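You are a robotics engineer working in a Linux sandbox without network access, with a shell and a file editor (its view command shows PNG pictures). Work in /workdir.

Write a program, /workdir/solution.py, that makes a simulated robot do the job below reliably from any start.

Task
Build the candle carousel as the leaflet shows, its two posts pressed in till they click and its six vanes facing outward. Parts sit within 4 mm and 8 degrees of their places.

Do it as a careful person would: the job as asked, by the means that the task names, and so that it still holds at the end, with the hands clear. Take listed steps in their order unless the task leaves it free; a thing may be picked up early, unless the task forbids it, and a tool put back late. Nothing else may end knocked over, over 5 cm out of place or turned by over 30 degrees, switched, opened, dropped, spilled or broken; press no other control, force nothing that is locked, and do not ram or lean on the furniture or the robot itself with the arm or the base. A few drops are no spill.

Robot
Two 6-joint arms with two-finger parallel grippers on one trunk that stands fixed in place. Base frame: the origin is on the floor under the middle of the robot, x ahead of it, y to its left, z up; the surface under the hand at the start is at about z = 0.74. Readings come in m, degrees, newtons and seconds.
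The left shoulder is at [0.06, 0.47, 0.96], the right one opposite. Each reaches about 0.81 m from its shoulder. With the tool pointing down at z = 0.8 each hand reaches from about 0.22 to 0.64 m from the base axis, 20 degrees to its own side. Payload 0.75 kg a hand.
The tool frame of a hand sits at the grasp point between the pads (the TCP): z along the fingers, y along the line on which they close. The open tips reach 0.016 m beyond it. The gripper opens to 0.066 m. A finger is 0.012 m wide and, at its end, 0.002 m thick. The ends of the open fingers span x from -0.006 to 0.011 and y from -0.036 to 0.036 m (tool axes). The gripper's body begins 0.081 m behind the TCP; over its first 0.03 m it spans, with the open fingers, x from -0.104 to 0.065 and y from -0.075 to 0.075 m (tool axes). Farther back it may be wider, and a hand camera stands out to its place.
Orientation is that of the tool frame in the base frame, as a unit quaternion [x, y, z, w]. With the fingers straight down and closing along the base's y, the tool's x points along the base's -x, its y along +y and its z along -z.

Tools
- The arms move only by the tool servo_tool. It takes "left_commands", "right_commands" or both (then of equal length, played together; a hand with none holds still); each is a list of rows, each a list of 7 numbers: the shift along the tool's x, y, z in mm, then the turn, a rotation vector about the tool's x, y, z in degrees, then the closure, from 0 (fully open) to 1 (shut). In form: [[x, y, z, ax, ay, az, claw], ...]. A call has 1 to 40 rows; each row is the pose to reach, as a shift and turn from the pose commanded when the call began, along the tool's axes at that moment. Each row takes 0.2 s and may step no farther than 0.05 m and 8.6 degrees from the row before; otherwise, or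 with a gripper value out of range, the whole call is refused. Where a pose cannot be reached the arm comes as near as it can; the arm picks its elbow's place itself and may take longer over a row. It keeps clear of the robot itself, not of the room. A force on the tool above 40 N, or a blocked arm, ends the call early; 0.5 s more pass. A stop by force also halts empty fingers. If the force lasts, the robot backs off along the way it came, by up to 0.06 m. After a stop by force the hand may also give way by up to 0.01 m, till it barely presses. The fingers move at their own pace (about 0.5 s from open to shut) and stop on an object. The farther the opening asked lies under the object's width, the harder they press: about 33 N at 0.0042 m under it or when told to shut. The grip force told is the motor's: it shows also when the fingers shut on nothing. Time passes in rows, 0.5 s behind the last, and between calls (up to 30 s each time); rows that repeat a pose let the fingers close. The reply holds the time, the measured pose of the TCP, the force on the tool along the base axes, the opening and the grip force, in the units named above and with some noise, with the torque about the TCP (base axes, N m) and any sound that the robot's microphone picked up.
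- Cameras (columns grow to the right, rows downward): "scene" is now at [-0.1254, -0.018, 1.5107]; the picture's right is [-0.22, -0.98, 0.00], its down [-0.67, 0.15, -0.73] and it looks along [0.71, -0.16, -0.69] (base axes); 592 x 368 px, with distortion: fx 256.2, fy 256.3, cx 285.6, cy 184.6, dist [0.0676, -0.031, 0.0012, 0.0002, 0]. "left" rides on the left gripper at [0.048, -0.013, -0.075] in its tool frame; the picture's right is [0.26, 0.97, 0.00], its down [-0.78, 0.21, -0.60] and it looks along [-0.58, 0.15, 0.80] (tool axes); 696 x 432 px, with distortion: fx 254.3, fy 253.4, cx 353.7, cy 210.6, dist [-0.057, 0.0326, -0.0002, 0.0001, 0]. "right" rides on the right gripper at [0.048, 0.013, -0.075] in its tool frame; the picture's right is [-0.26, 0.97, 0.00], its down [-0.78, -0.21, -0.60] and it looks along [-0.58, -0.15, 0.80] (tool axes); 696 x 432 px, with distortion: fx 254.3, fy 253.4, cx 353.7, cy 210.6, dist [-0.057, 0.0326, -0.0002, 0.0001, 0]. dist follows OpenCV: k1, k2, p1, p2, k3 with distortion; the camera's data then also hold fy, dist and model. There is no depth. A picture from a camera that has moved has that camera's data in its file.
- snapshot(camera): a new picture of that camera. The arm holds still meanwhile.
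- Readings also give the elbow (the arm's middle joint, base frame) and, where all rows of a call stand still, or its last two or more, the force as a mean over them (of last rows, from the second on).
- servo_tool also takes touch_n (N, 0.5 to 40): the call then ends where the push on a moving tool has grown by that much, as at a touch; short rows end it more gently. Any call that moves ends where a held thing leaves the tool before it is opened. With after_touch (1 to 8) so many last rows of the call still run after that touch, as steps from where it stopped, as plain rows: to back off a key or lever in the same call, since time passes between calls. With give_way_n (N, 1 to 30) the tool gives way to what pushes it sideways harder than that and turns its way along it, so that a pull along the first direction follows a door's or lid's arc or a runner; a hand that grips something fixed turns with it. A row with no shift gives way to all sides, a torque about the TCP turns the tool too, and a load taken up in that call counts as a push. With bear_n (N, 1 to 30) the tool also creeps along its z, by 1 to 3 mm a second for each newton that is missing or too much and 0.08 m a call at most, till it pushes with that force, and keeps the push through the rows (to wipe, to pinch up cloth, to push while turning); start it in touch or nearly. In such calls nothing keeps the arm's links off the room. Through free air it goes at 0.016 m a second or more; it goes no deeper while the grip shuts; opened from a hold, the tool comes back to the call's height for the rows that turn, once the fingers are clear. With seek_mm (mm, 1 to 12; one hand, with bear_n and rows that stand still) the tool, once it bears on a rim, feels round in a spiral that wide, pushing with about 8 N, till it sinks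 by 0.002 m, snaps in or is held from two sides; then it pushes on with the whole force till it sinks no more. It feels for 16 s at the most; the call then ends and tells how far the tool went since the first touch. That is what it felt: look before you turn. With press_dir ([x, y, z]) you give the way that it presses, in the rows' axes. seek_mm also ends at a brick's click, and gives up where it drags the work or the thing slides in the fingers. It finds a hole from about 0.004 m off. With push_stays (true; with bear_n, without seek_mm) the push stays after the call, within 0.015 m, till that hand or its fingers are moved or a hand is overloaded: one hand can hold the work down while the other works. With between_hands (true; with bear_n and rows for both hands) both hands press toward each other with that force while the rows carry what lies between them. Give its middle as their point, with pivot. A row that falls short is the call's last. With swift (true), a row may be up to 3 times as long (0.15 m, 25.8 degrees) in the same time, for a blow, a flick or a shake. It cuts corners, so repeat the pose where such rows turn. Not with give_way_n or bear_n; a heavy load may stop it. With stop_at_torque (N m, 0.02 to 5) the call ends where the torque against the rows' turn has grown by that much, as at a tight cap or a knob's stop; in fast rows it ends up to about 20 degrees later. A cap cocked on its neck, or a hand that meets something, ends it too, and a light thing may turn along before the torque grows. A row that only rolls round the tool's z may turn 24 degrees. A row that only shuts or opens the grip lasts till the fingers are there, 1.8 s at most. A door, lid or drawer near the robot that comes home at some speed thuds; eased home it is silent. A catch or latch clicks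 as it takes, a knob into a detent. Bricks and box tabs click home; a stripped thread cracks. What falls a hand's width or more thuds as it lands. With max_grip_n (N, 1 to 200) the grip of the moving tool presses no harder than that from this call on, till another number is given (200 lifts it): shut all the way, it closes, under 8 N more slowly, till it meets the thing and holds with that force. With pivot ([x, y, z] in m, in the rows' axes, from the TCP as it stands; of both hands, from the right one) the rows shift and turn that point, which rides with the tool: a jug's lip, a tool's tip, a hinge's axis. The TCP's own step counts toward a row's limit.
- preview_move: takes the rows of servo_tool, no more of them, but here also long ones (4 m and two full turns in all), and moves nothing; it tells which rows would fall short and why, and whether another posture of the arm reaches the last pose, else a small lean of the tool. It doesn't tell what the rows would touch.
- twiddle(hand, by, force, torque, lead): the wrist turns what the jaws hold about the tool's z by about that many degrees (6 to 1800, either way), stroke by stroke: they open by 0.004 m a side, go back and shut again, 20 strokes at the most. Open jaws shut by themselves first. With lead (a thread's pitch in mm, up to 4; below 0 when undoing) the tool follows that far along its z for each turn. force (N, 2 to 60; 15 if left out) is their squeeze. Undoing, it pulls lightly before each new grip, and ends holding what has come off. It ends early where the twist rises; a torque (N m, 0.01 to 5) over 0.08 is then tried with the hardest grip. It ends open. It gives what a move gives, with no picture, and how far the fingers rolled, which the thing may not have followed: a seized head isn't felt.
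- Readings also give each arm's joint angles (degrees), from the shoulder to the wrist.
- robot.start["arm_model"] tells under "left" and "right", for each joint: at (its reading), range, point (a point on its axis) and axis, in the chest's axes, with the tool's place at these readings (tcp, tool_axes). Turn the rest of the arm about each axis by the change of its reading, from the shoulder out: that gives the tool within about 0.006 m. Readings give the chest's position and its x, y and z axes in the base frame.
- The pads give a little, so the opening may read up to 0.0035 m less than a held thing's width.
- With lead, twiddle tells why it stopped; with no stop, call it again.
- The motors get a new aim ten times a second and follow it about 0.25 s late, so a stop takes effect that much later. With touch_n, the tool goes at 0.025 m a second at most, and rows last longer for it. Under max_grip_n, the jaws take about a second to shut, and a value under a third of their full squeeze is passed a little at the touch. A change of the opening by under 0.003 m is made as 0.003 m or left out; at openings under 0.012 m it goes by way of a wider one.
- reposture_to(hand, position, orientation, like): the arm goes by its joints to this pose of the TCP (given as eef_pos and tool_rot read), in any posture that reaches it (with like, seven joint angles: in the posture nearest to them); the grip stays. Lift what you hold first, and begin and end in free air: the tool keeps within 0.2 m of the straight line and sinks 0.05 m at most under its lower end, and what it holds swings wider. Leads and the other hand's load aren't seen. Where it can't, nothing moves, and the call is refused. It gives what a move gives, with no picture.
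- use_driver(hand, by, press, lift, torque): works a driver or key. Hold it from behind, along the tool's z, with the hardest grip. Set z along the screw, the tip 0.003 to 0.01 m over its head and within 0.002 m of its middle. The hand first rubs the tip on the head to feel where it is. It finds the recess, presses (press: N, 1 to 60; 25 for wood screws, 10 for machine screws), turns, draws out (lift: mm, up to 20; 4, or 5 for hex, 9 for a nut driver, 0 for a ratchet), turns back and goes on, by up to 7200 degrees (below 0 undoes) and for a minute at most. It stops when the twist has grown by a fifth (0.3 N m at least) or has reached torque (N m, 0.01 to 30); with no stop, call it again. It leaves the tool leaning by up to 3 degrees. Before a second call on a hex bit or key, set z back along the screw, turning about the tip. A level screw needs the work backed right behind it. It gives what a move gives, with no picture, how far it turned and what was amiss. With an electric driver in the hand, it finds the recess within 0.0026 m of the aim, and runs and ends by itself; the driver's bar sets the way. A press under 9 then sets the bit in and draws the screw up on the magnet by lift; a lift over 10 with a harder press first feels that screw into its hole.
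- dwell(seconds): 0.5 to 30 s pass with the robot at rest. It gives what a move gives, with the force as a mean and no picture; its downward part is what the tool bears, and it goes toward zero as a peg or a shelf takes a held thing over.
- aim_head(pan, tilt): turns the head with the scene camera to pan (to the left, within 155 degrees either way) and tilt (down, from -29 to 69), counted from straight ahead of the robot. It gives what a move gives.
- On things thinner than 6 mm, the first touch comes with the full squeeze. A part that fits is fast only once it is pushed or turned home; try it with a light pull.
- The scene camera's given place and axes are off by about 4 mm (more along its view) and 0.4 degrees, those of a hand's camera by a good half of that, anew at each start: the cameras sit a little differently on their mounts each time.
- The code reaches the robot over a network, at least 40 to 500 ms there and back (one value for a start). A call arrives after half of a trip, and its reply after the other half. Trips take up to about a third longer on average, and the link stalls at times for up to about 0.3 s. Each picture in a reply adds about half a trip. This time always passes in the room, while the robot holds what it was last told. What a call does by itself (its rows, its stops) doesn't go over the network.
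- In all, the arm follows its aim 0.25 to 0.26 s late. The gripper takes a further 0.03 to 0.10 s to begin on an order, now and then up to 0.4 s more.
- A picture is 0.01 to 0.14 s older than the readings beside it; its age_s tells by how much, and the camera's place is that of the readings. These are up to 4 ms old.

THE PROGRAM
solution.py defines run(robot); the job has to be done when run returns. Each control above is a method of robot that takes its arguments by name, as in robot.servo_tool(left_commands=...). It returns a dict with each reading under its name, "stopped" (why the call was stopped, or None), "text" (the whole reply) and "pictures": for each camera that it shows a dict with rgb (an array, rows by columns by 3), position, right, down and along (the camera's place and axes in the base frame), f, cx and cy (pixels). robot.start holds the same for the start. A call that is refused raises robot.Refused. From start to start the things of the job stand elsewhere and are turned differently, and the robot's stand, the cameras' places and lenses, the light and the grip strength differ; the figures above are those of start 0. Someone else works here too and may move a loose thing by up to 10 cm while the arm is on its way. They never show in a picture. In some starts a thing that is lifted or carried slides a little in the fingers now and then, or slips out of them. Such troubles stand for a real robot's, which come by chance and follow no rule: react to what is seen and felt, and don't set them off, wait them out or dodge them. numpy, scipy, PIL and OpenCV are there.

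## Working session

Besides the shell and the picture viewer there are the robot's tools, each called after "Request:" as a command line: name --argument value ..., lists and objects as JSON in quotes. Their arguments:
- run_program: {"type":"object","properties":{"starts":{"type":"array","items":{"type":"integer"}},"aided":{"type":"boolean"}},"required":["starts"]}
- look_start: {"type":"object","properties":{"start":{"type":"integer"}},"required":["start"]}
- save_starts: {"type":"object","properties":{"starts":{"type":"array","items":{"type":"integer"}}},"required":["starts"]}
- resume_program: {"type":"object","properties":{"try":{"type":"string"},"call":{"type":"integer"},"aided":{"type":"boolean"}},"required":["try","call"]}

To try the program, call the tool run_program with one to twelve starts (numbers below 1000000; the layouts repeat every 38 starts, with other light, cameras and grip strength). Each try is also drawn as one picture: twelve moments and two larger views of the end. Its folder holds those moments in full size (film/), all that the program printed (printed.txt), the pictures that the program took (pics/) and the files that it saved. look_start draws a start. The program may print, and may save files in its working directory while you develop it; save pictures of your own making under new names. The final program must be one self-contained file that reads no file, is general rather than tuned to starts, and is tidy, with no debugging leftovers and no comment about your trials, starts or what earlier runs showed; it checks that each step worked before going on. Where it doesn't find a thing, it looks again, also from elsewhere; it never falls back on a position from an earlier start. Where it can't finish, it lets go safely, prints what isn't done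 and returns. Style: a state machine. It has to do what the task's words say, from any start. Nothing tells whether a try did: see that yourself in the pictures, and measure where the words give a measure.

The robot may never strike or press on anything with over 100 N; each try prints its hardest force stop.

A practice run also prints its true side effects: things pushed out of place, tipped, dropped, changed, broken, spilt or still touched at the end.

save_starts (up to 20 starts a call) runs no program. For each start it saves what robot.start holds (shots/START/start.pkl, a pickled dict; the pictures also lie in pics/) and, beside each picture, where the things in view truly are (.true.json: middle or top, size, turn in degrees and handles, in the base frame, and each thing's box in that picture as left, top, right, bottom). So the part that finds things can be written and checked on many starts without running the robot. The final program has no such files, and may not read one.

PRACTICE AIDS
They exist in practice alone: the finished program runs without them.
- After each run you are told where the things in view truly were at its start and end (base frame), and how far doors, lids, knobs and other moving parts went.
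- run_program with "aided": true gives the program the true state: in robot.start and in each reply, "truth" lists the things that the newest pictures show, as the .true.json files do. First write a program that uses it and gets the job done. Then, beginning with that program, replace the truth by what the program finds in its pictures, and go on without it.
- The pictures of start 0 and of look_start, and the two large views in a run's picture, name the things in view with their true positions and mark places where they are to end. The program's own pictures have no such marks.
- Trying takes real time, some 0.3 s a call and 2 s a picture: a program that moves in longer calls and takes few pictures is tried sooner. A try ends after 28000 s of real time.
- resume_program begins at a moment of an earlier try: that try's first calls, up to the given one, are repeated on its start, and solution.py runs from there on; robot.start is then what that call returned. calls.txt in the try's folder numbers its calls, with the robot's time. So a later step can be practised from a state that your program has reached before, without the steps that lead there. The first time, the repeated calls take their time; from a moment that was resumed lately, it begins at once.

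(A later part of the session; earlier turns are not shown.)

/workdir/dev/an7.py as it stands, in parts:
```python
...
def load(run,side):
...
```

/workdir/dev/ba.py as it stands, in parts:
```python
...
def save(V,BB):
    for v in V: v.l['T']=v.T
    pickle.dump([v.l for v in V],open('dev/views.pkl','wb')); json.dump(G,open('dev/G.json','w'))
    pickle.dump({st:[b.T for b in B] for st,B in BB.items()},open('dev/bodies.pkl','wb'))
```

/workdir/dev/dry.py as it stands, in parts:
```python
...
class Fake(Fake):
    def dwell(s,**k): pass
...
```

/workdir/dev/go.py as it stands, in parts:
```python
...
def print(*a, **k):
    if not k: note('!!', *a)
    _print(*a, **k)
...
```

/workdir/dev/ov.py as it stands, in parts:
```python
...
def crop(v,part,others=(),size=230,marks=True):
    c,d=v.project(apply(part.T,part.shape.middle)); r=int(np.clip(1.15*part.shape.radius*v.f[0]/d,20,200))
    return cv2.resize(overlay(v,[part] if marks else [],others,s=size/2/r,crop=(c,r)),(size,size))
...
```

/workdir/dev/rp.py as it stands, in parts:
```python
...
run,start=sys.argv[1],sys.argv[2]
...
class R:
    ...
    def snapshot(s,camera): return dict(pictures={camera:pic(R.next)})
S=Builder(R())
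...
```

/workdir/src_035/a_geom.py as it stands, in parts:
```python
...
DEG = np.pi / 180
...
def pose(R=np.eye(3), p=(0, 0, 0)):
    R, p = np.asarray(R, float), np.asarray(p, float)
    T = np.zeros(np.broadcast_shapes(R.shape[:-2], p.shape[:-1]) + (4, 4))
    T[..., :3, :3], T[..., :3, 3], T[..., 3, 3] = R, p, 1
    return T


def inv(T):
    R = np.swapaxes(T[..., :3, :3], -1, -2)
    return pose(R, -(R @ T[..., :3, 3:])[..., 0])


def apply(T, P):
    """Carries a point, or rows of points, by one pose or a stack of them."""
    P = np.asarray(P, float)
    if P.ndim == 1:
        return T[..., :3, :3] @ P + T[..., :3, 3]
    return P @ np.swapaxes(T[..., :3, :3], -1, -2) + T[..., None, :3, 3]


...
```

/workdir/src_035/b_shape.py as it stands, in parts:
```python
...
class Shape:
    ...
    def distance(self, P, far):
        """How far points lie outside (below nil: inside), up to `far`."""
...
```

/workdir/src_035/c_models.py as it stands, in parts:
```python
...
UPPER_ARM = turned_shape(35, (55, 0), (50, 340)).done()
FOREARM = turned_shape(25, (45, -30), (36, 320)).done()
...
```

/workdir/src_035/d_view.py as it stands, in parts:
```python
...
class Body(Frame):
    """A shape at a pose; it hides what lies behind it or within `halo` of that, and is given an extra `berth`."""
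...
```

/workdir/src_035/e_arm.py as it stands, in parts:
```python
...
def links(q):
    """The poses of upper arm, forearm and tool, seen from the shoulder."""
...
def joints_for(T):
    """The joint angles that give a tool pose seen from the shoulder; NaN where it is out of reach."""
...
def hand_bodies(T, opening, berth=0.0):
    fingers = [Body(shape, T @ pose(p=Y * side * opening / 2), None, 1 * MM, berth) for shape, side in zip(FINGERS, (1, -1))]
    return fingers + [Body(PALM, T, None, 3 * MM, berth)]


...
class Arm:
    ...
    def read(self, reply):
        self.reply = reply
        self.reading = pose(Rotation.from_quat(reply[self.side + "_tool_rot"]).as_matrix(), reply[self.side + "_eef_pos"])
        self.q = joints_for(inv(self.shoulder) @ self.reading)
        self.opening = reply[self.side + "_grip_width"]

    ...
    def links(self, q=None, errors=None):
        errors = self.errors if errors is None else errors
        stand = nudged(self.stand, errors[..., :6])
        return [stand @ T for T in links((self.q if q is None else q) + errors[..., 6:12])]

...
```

```bash
cd /workdir; grep -n "HAZE" src/*.py | cut -c1-220; sed -n 60,82p src/e_arm.py; cat > /tmp/path323.py <<'E'
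import sys; sys.argv=['x','040_start323','323']
exec(open('dev/rp.py').read())
A=S.arms[0]
tj=json.load(open('shots/323/pics/000_scene.true.json')); tj=tj if isinstance(tj,list) else tj['things']
print([t for t in tj if 'rotor' in t['name']])
print('stand',A.stand[:3,3], 'deck',S.deck.T[:3,3])
def q_of(n):
    d=json.load(open(f'runs/040_start323/pics/{n}.json'))
    C=np.eye(4); C[:3,0],C[:3,1],C[:3,2],C[:3,3]=d['right'],d['down'],d['along'],d['position']
    return C
d0=R.start['pictures']['left']; C0=np.eye(4); C0[:3,0],C0[:3,1],C0[:3,2],C0[:3,3]=d0['right'],d0['down'],d0['along'],d0['position']
T0=pose(Rotation.from_quat(R.start['left_tool_rot']).as_matrix(),R.start['left_eef_pos'])
L=inv(T0)@C0
qs={n:joints_for(inv(A.shoulder)@q_of(n+'_left')@inv(L)) for n in ('029','059','062','064')}
for n,q in qs.items(): print(n,q/DEG,(A.shoulder@links(q)[2])[:3,3])
print('rest',A.rest/DEG,(A.shoulder@links(A.rest)[2])[:3,3])
rod=np.array([0.468,0.393,0.814])+np.linspace(0,.1,6)[:,None]*np.array([-0.1,0.35,0.93])
for a,b,name in ((qs['029'],A.rest,'029->rest'),(A.rest,qs['059'],'rest->059'),(qs['059'],qs['062'],'059->062'),(qs['062'],qs['064'],'062->064')):
    q=np.linspace(a,b,30); up,fo,to=[A.shoulder@x for x in links(q)]
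    best=[]
    for i in range(30):
        bs=[Body(FOREARM,fo[i]),Body(UPPER_ARM,up[i])]+hand_bodies(to[i],0.066)
        best.append(min(b.shape.distance(apply(inv(b.T),rod),0.5).min() for b in bs))
    print(name,'least distance to the rotor mm',round(min(best)*1000),'lowest tcp',to[:,2,3].min().round(3))
E
python /tmp/path323.py 2>&1 | tail -20 | cut -c1-300
```

```text
src/c_models.py:118:HAZE = blocks(corners(-245, 300, -450, 450, 0, 165))  # where parts not yet found may stand
src/g_shop.py:34:        self.unknown = [Body(HAZE, np.eye(4))]
src/i_job.py:331:        self.parts, self.unknown = [part for part in self.parts if part.seat], [Body(HAZE, np.eye(4))]
class Arm:
    """One arm: where it truly is, as its camera has taught, and how to move it against its friction."""

    def __init__(self, robot, side):
        self.robot, self.side = robot, side
        self.shoulder = pose(p=SHOULDERS[side])
        self.stand = self.shoulder.copy()
        self.errors = np.zeros(18)  # of the stand, the joints' zeros and the camera's mount
        self.doubt = np.diag(CALIBRATION ** 2)
        self.sightings = []
        self.gains = []             # that gave the mat its true colour, in each picture that showed it
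        self.slack = np.zeros(6)    # from -1 to 1: which way each joint's friction is taken up
        self.rest = np.array([-15 * np.sign(SHOULDERS[side][1]), -25, 100, 0, 85, 0]) * DEG
        self.claw = 0.0
        self.clicks = 0
        self.held = None
        self.other = None
        self.venture = None         # the tool pose that the hand is working toward
        self.mishaps = []           # those that came to nothing in the step at hand
        self.read(robot.start)
        self.aim = self.q + lead(self.q, 0)
        self.mount = inv(self.reading) @ camera_pose(robot.start["pictures"][side])

kit [ 0.47 -0.01  0.75]
[{'name': 'carousel rotor', 'centre': [0.468, 0.393, 0.814], 'size': [0.086, 0.086, 0.16], 'yaw': -114.0, 'tilt': 22, 'foot_top_z': [0.719, 0.908], 'box': [169, 185, 204, 217]}]
stand [-0.41  0.48  0.21] deck [-0.47  0.01 -0.75]
029 [ -22.3    24.76   66.75  -12.47   73.02 -140.13] [0.54 0.23 1.01]
059 [-31.08 -15.14 117.25   2.47  74.05  51.55] [0.31 0.33 1.  ]
062 [ 19.72  26.16  91.13 -30.05  88.16 126.58] [0.45 0.5  0.91]
064 [-44.85   2.43 105.05  23.64  79.53  67.56] [0.36 0.29 0.98]
rest [-15. -25. 100.   0.  85.   0.] [0.34 0.4  1.15]
029->rest least distance to the rotor mm 175 lowest tcp 1.012
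rest->059 least distance to the rotor mm 159 lowest tcp 1.003
059->062 least distance to the rotor mm 8 lowest tcp 0.909
062->064 least distance to the rotor mm 1 lowest tcp 0.909
```

```bash
cd /workdir; cmp solution.py dev/final_035.py && echo same; md5sum dev/final_035.py; cat > solution.py <<'E'
def run(robot):
    for i in range(14):
        r = robot.snapshot(camera="scene")
        print(round(r["time_s"], 1), [(t["centre"], t.get("tilt"), t["yaw"]) for t in r["truth"] if "rotor" in t["name"]])
        r = robot.dwell(seconds=5 if i < 9 else 30)
        if "thud" in r["text"]:
            print("sound:", [l for l in r["text"].splitlines() if "thud" in l])
E
```

```text
same
9ec3d4cb22bff22180693f496a4d6ddd  dev/final_035.py
```

Request:
resume_program --try "040_start323" --call 43 --aided true

```text
start 323: the program crashed; ended at 86 s after 1 calls; force stops 0; side effects: carousel rotor on the floor; picture: runs/042_start323/film.png
truly, at the start (base frame, m): red tealight middle [0.33, 0.26, 0.757], turned 103.0 degrees; red tealight middle [0.357, 0.178, 0.757], turned 11.0 degrees; red tealight middle [0.343, 0.354, 0.753], turned -138.0 degrees; red tealight middle [0.328, 0.036, 0.757], turned 48.0 degrees; carousel rotor middle [0.468, 0.393, 0.814], turned -114.0 degrees; little tree middle [0.58, 0.207, 0.784], turned -90.0 degrees; little tree middle [0.58, 0.157, 0.784], turned -90.0 degrees; bridge bar middle [0.59, -0.233, 0.765], turned -90.0 degrees; vane hub middle [0.479, 0.189, 0.768], turned -13.0 degrees; carousel vane middle [0.406, -0.36, 0.756], turned 172.0 degrees; carousel vane middle [0.438, -0.254, 0.765], turned -79.0 degrees; carousel vane middle [0.342, -0.378, 0.756], turned -97.0 degrees; carousel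 vane middle [0.657, -0.314, 0.761], turned -111.0 degrees; carousel vane middle [0.331, -0.08, 0.761], turned -137.0 degrees; carousel vane middle [0.501, -0.312, 0.761], turned 118.0 degrees; carousel post middle [0.58, 0.312, 0.817], turned -90.0 degrees
truly, at the end (base frame, m): red tealight middle [0.33, 0.26, 0.757], turned 103.0 degrees; red tealight middle [0.357, 0.178, 0.757], turned 11.0 degrees; red tealight middle [0.343, 0.354, 0.753], turned -138.0 degrees; red tealight middle [0.328, 0.036, 0.757], turned 48.0 degrees; carousel rotor middle [0.474, 0.427, 0.814], turned -113.0 degrees; little tree middle [0.58, 0.207, 0.784], turned -90.0 degrees; little tree middle [0.58, 0.157, 0.784], turned -90.0 degrees; bridge bar middle [0.59, -0.233, 0.765], turned -90.0 degrees; vane hub middle [0.479, 0.189, 0.768], turned -13.0 degrees; carousel vane middle [0.406, -0.36, 0.756], turned 172.0 degrees; carousel vane middle [0.438, -0.254, 0.765], turned -79.0 degrees; carousel vane middle [0.342, -0.378, 0.756], turned -97.0 degrees; carousel vane middle [0.657, -0.314, 0.761], turned -111.0 degrees; carousel vane middle [0.331, -0.08, 0.761], turned -137.0 degrees; carousel vane middle [0.501, -0.312, 0.761], turned 118.0 degrees; carousel post middle [0.58, 0.312, 0.817], turned -90.0 degrees
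Traceback (most recent call last):
  File "solution.py", line 4, in run
    print(round(r["time_s"], 1), [(t["centre"], t.get("tilt"), t["yaw"]) for t in r["truth"] if "rotor" in t["name"]])
                ~^^^^^^^^^^
KeyError: 'time_s'
```

```bash
cd /workdir; cp solution.py dev/probe_still.py; cp dev/final_035.py solution.py; md5sum solution.py
```

```text
9ec3d4cb22bff22180693f496a4d6ddd  solution.py
```

```bash
cd /workdir; cat > solution.py <<'E'
def run(robot):
    for i in range(14):
        r = robot.dwell(seconds=10)
        s = robot.snapshot(camera="scene")
        print(round(r["time_s"], 1), [(t["centre"], t.get("tilt"), t["yaw"]) for t in s["truth"] if "rotor" in t["name"]],
              [l for l in r["text"].splitlines() if "thud" in l])
E
```

```text
(no output)
```

Request:
resume_program --try "040_start323" --call 1 --aided true

```text
start 323: the program ran to its end; ended at 153 s after 28 calls; force stops 0; side effects: carousel rotor on the floor; picture: runs/043_start323/film.png
truly, at the start (base frame, m): red tealight middle [0.33, 0.26, 0.757], turned 103.0 degrees; red tealight middle [0.357, 0.178, 0.757], turned 11.0 degrees; red tealight middle [0.343, 0.354, 0.753], turned -138.0 degrees; red tealight middle [0.328, 0.036, 0.757], turned 48.0 degrees; carousel rotor middle [0.468, 0.393, 0.814], turned -114.0 degrees; little tree middle [0.58, 0.207, 0.784], turned -90.0 degrees; little tree middle [0.58, 0.157, 0.784], turned -90.0 degrees; bridge bar middle [0.59, -0.233, 0.765], turned -90.0 degrees; vane hub middle [0.479, 0.189, 0.768], turned -13.0 degrees; carousel vane middle [0.406, -0.36, 0.756], turned 172.0 degrees; carousel vane middle [0.438, -0.254, 0.765], turned -79.0 degrees; carousel vane middle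 [0.342, -0.378, 0.756], turned -97.0 degrees; carousel vane middle [0.657, -0.314, 0.761], turned -111.0 degrees; carousel vane middle [0.331, -0.08, 0.761], turned -137.0 degrees; carousel vane middle [0.501, -0.312, 0.761], turned 118.0 degrees; carousel post middle [0.58, 0.312, 0.817], turned -90.0 degrees
truly, at the end (base frame, m): red tealight middle [0.33, 0.26, 0.757], turned 103.0 degrees; red tealight middle [0.357, 0.178, 0.757], turned 11.0 degrees; red tealight middle [0.343, 0.354, 0.753], turned -138.0 degrees; red tealight middle [0.328, 0.036, 0.757], turned 48.0 degrees; carousel rotor middle [0.399, 0.679, 0.026], turned 109.0 degrees; little tree middle [0.58, 0.207, 0.784], turned -90.0 degrees; little tree middle [0.58, 0.157, 0.784], turned -90.0 degrees; bridge bar middle [0.59, -0.233, 0.765], turned -90.0 degrees; vane hub middle [0.479, 0.189, 0.768], turned -13.0 degrees; carousel vane middle [0.406, -0.36, 0.756], turned 172.0 degrees; carousel vane middle [0.438, -0.254, 0.765], turned -79.0 degrees; carousel vane middle [0.342, -0.378, 0.756], turned -97.0 degrees; carousel vane middle [0.657, -0.314, 0.761], turned -111.0 degrees; carousel vane middle [0.331, -0.08, 0.761], turned -137.0 degrees; carousel vane middle [0.501, -0.312, 0.761], turned 118.0 degrees; carousel post middle [0.58, 0.312, 0.817], turned -90.0 degrees
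13.4 [([0.47, 0.399, 0.814], 22, -114.0)] []
24.1 [([0.471, 0.403, 0.814], 22, -114.0)] []
34.9 [([0.471, 0.407, 0.814], 22, -114.0)] []
45.7 [([0.472, 0.411, 0.814], 22, -114.0)] []
56.5 [([0.473, 0.416, 0.814], 22, -114.0)] []
67.2 [([0.473, 0.42, 0.814], 22, -114.0)] []
78.0 [([0.474, 0.424, 0.814], 22, -113.0)] []
88.7 [([0.526, 0.627, 0.03], 104, 29.0)] ['heard: thud']
99.5 [([0.399, 0.679, 0.026], 107, 109.0)] []
110.2 [([0.399, 0.679, 0.026], 107, 109.0)] []
120.9 [([0.399, 0.679, 0.026], 107, 109.0)] []
131.7 [([0.399, 0.679, 0.026], 107, 109.0)] []
142.4 [([0.399, 0.679, 0.026], 107, 109.0)] []
153.2 [([0.399, 0.679, 0.026], 107, 109.0)] []
```

```bash
cd /workdir; cp solution.py dev/probe_still.py; cp dev/final_035.py solution.py; md5sum solution.py
```

```text
9ec3d4cb22bff22180693f496a4d6ddd  solution.py
```

```bash
cd /workdir; cut -c1-200 dev/m039.py | head -60; python - <<'E'
from PIL import Image, ImageDraw
import glob
S=[304,306,313,314,316,320,330,335,337]
W=Image.new('RGB',(3*600,3*560))
for i,s in enumerate(S):
    f=sorted(glob.glob(f'runs/040_start{s}/film/*.png'))[-1]
    im=Image.open(f).convert('RGB')
    c=im.crop((253,85,403,225)).resize((600,560),Image.LANCZOS)
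    ImageDraw.Draw(c).text((4,4),f,fill=(0,0,255))
    W.paste(c,((i%3)*600,(i//3)*560))
W.save('/tmp/ends.png')
E
for s in 304 306 313 314 316 320 330 335 337; do echo $s $(tail -1 runs/040_start$s/printed.txt) $(tail -1 runs/040_start$s/calls.txt); done
```

```text
import numpy as np
# mm; tealights, rotor(x,y,z,turn), trees, bridge, hub, vanes, post
D={
66:([(424,-98),(426,-16),(542,-19),(541,-101)],(484,-58,833,87),[(485,-30),(482,-87)],(484,-58,876,-91),(485,-57,911,-32),[(539,-91,910,-32),(428,-88,911,-152),(541,-27,909,28),(430,-24,910,148),(487,
25:([(542,-12),(426,-11),(541,-93),(425,-92)],(483,-53,833,-90),[(483,-23),(483,-81)],(483,-52,876,-91),(483,-53,911,-91),[(539,-22,910,29),(428,-20,910,149),(481,-118,909,-91),(538,-87,910,-31),(426,
256:([(429,-94),(427,-13),(545,-92),(544,-11)],(487,-52,833,94),[(489,-81),(485,-24)],(487,-52,876,-89),(488,-52,911,-29),[(432,-20,910,151),(433,-85,911,-149),(543,-19,909,31),(544,-83,909,-29),(487,
229:([(552,26),(552,-56),(438,-57),(436,24)],(494,-16,833,-89),[(494,13),(495,-44)],(494,-16,876,-90),(492,-16,911,-150),[(548,-47,912,-29),(493,-80,911,-90),(492,49,909,90),(437,-48,908,-149),(437,16
231:([(426,-200),(543,-120),(542,-201),(426,-118)],(484,-159,833,-89),[(484,-188),(483,-131)],(484,-159,876,89),(484,-158,911,90),[(540,-191,911,-31),(540,-126,909,30),(484,-222,911,-90),(429,-125,909
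212:([(428,-13),(425,-93),(545,-15),(542,-97)],(485,-54,833,86),[(487,-25),(483,-83)],(485,-54,876,-92),(484,-53,911,28),[(427,-83,910,-152),(482,-117,911,-92),(430,-19,909,148),(541,-23,910,28),(539,
203:([(440,-9),(556,-19),(548,-100),(432,-90)],(493,-55,833,-96),[(497,-26),(491,-83)],(494,-55,876,-95),(492,-55,911,85),[(486,-119,910,-95),(434,-82,909,-155),(440,-18,910,145),(551,-28,911,25),(498
252:([(541,83),(426,-1),(424,80),(542,1)],(484,41,833,94),[(482,70),(486,12)],(484,41,876,-89),(485,41,911,32),[(540,75,910,32),(487,-24,910,-88),(430,7,910,-148),(542,10,909,-28),(428,71,911,152),(48
30:([(424,0),(543,79),(541,-2),(425,81)],(483,40,833,86),[(485,69),(481,11)],(483,40,876,-91),(482,41,911,-151),[(538,73,910,29),(483,106,908,89),(427,74,908,149),(537,8,912,-31),(481,-23,912,-91),(42
226:([(431,-106),(428,-24),(544,-19),(548,-101)],(487,-63,833,89),[(488,-34),(487,-92)],(487,-63,876,-88),(486,-64,911,32),[(431,-98,909,-148),(543,-94,910,-28),(429,-34,909,152),(483,0,911,92),(488,-
w=lambda a,p:(a+p/2)%p-p/2
for n,(tl,ro,tr,br,hub,va,po) in D.items():
    z=lambda p:complex(p[0],p[1]); t=np.array([z(p) for p in tl]); c=t.mean()
    nom=np.sign((t-c).real)*58+1j*np.sign((t-c).imag)*40.6; r=np.sum((t-c)*nom.conj()); r/=abs(r); yaw=np.degrees(np.angle(r))
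    L=lambda p:(z(p)-c)/r
    near=lambda p,ns:min(abs(L(p)-k) for k in ns)
    ring=64.3*np.exp(1j*np.radians(np.arange(30,390,60)))
    dv=max(np.hypot(near(v,ring),v[2]-910) for v in va); out=max(abs(w(v[3]-yaw-np.degrees(np.angle(ring[np.argmin(abs(L(v)-ring))])),360)) for v in va)
    by=min((-158,-108,-58,-8,42),key=lambda y:abs(y-c.imag))
    print(f'{n:4d} base moved {abs(c-complex(480,by)):4.1f}mm {yaw:4.1f}deg | mm: tea {abs((t-c)/r-nom).max():.1f} post {near(po,[72j,-72j]):.1f} rotor {abs(L(ro)):.1f} tree {max(near(p,[29j,-29j]) fo
304 The carousel is built. 1231 2075.8 s servo_tool
306 The carousel is built. 1352 2608.2 s servo_tool
313 The carousel is built. 1387 2754.3 s servo_tool
314 The carousel is built. 1266 2229.3 s servo_tool
316 The carousel is built. 1456 2309.8 s servo_tool
320 The carousel is built. 2120 3572.2 s servo_tool
330 The carousel is built. 1824 3643.1 s servo_tool
335 The carousel is built. 1457 2794.3 s servo_tool
337 The carousel is built. 1266 2029.0 s servo_tool
```

View /tmp/ends.png

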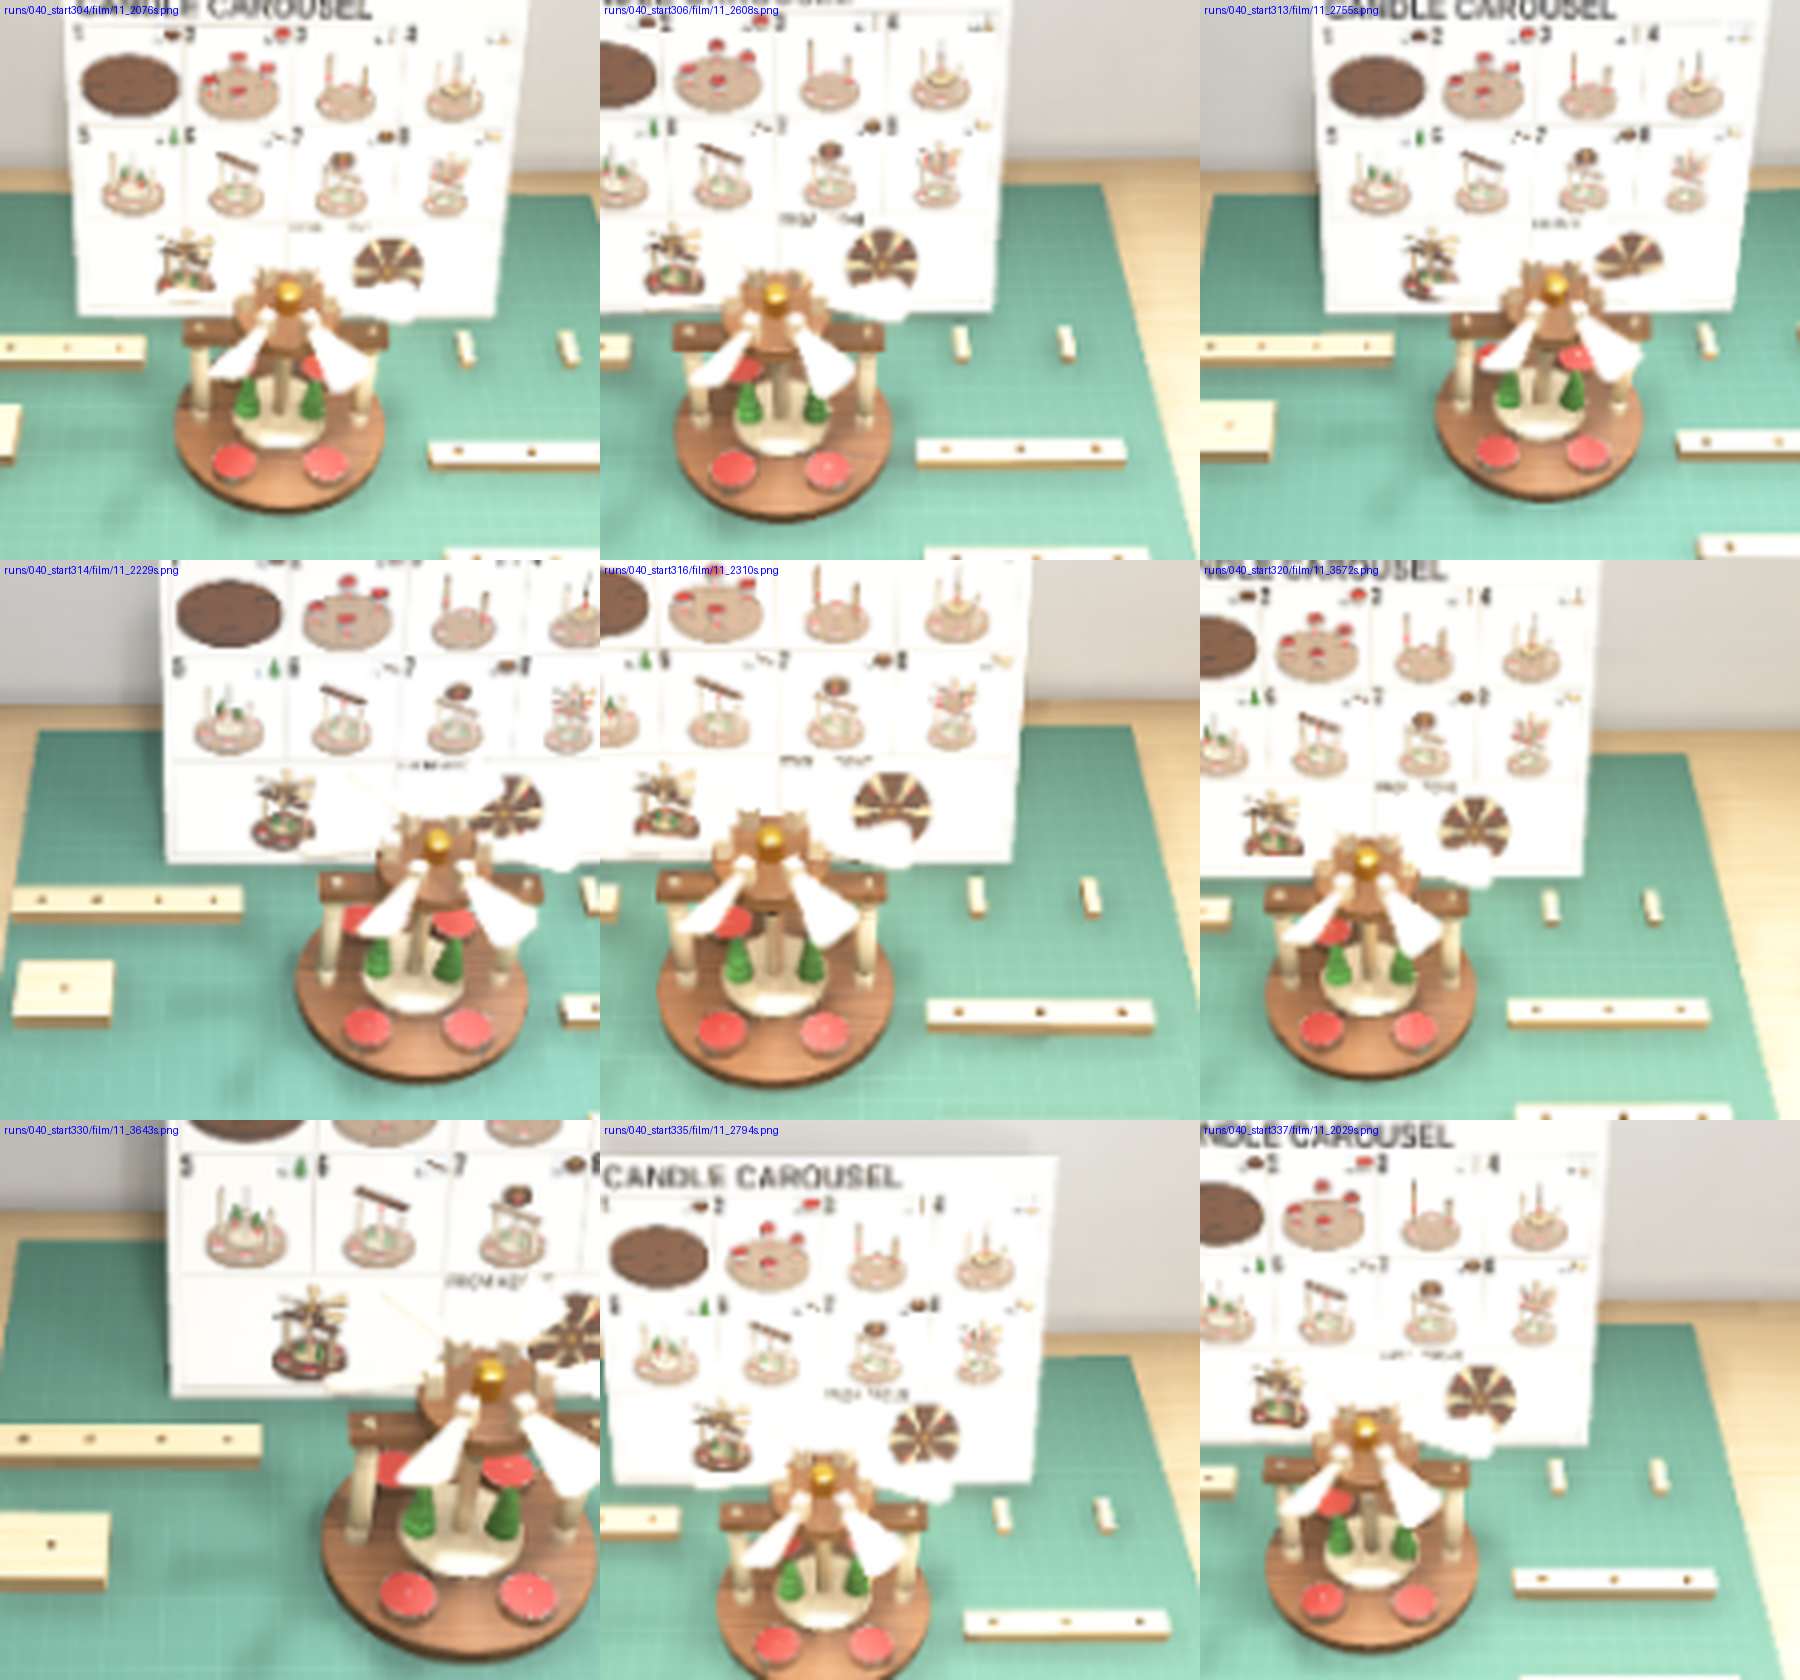

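```bash
cd /workdir; tail -3 dev/m039.py | cut -c1-900; python - <<'E'
from PIL import Image, ImageDraw
S=[304,306,313,314,316,320,330,335,337]
for k in range(3):
    W=Image.new('RGB',(1920,3*420))
    for i,s in enumerate(S[3*k:3*k+3]):
        im=Image.open(f'runs/040_start{s}/film.png').convert('RGB')
        c=im.crop((0,600,1280,880)).resize((1920,420),Image.LANCZOS)
        ImageDraw.Draw(c).text((4,4),str(s),fill=(0,0,255))
        W.paste(c,(0,i*420))
    W.save(f'/tmp/lab{k}.png')
E
```

```text
    dv=max(np.hypot(near(v,ring),v[2]-910) for v in va); out=max(abs(w(v[3]-yaw-np.degrees(np.angle(ring[np.argmin(abs(L(v)-ring))])),360)) for v in va)
    by=min((-158,-108,-58,-8,42),key=lambda y:abs(y-c.imag))
    print(f'{n:4d} base moved {abs(c-complex(480,by)):4.1f}mm {yaw:4.1f}deg | mm: tea {abs((t-c)/r-nom).max():.1f} post {near(po,[72j,-72j]):.1f} rotor {abs(L(ro)):.1f} tree {max(near(p,[29j,-29j]) for p in tr):.1f} bridge {abs(L(br)):.1f} hub {abs(L(hub)):.1f} vane {dv:.1f} | deg: rotor {w(ro[3]-yaw-90,180):4.1f} bridge {w(br[3]-yaw-90,180):4.1f} hub {w(hub[3]-yaw-90,60):4.1f} vane {out:.1f} seats {len({np.argmin(abs(L(v)-ring)) for v in va})}')
```

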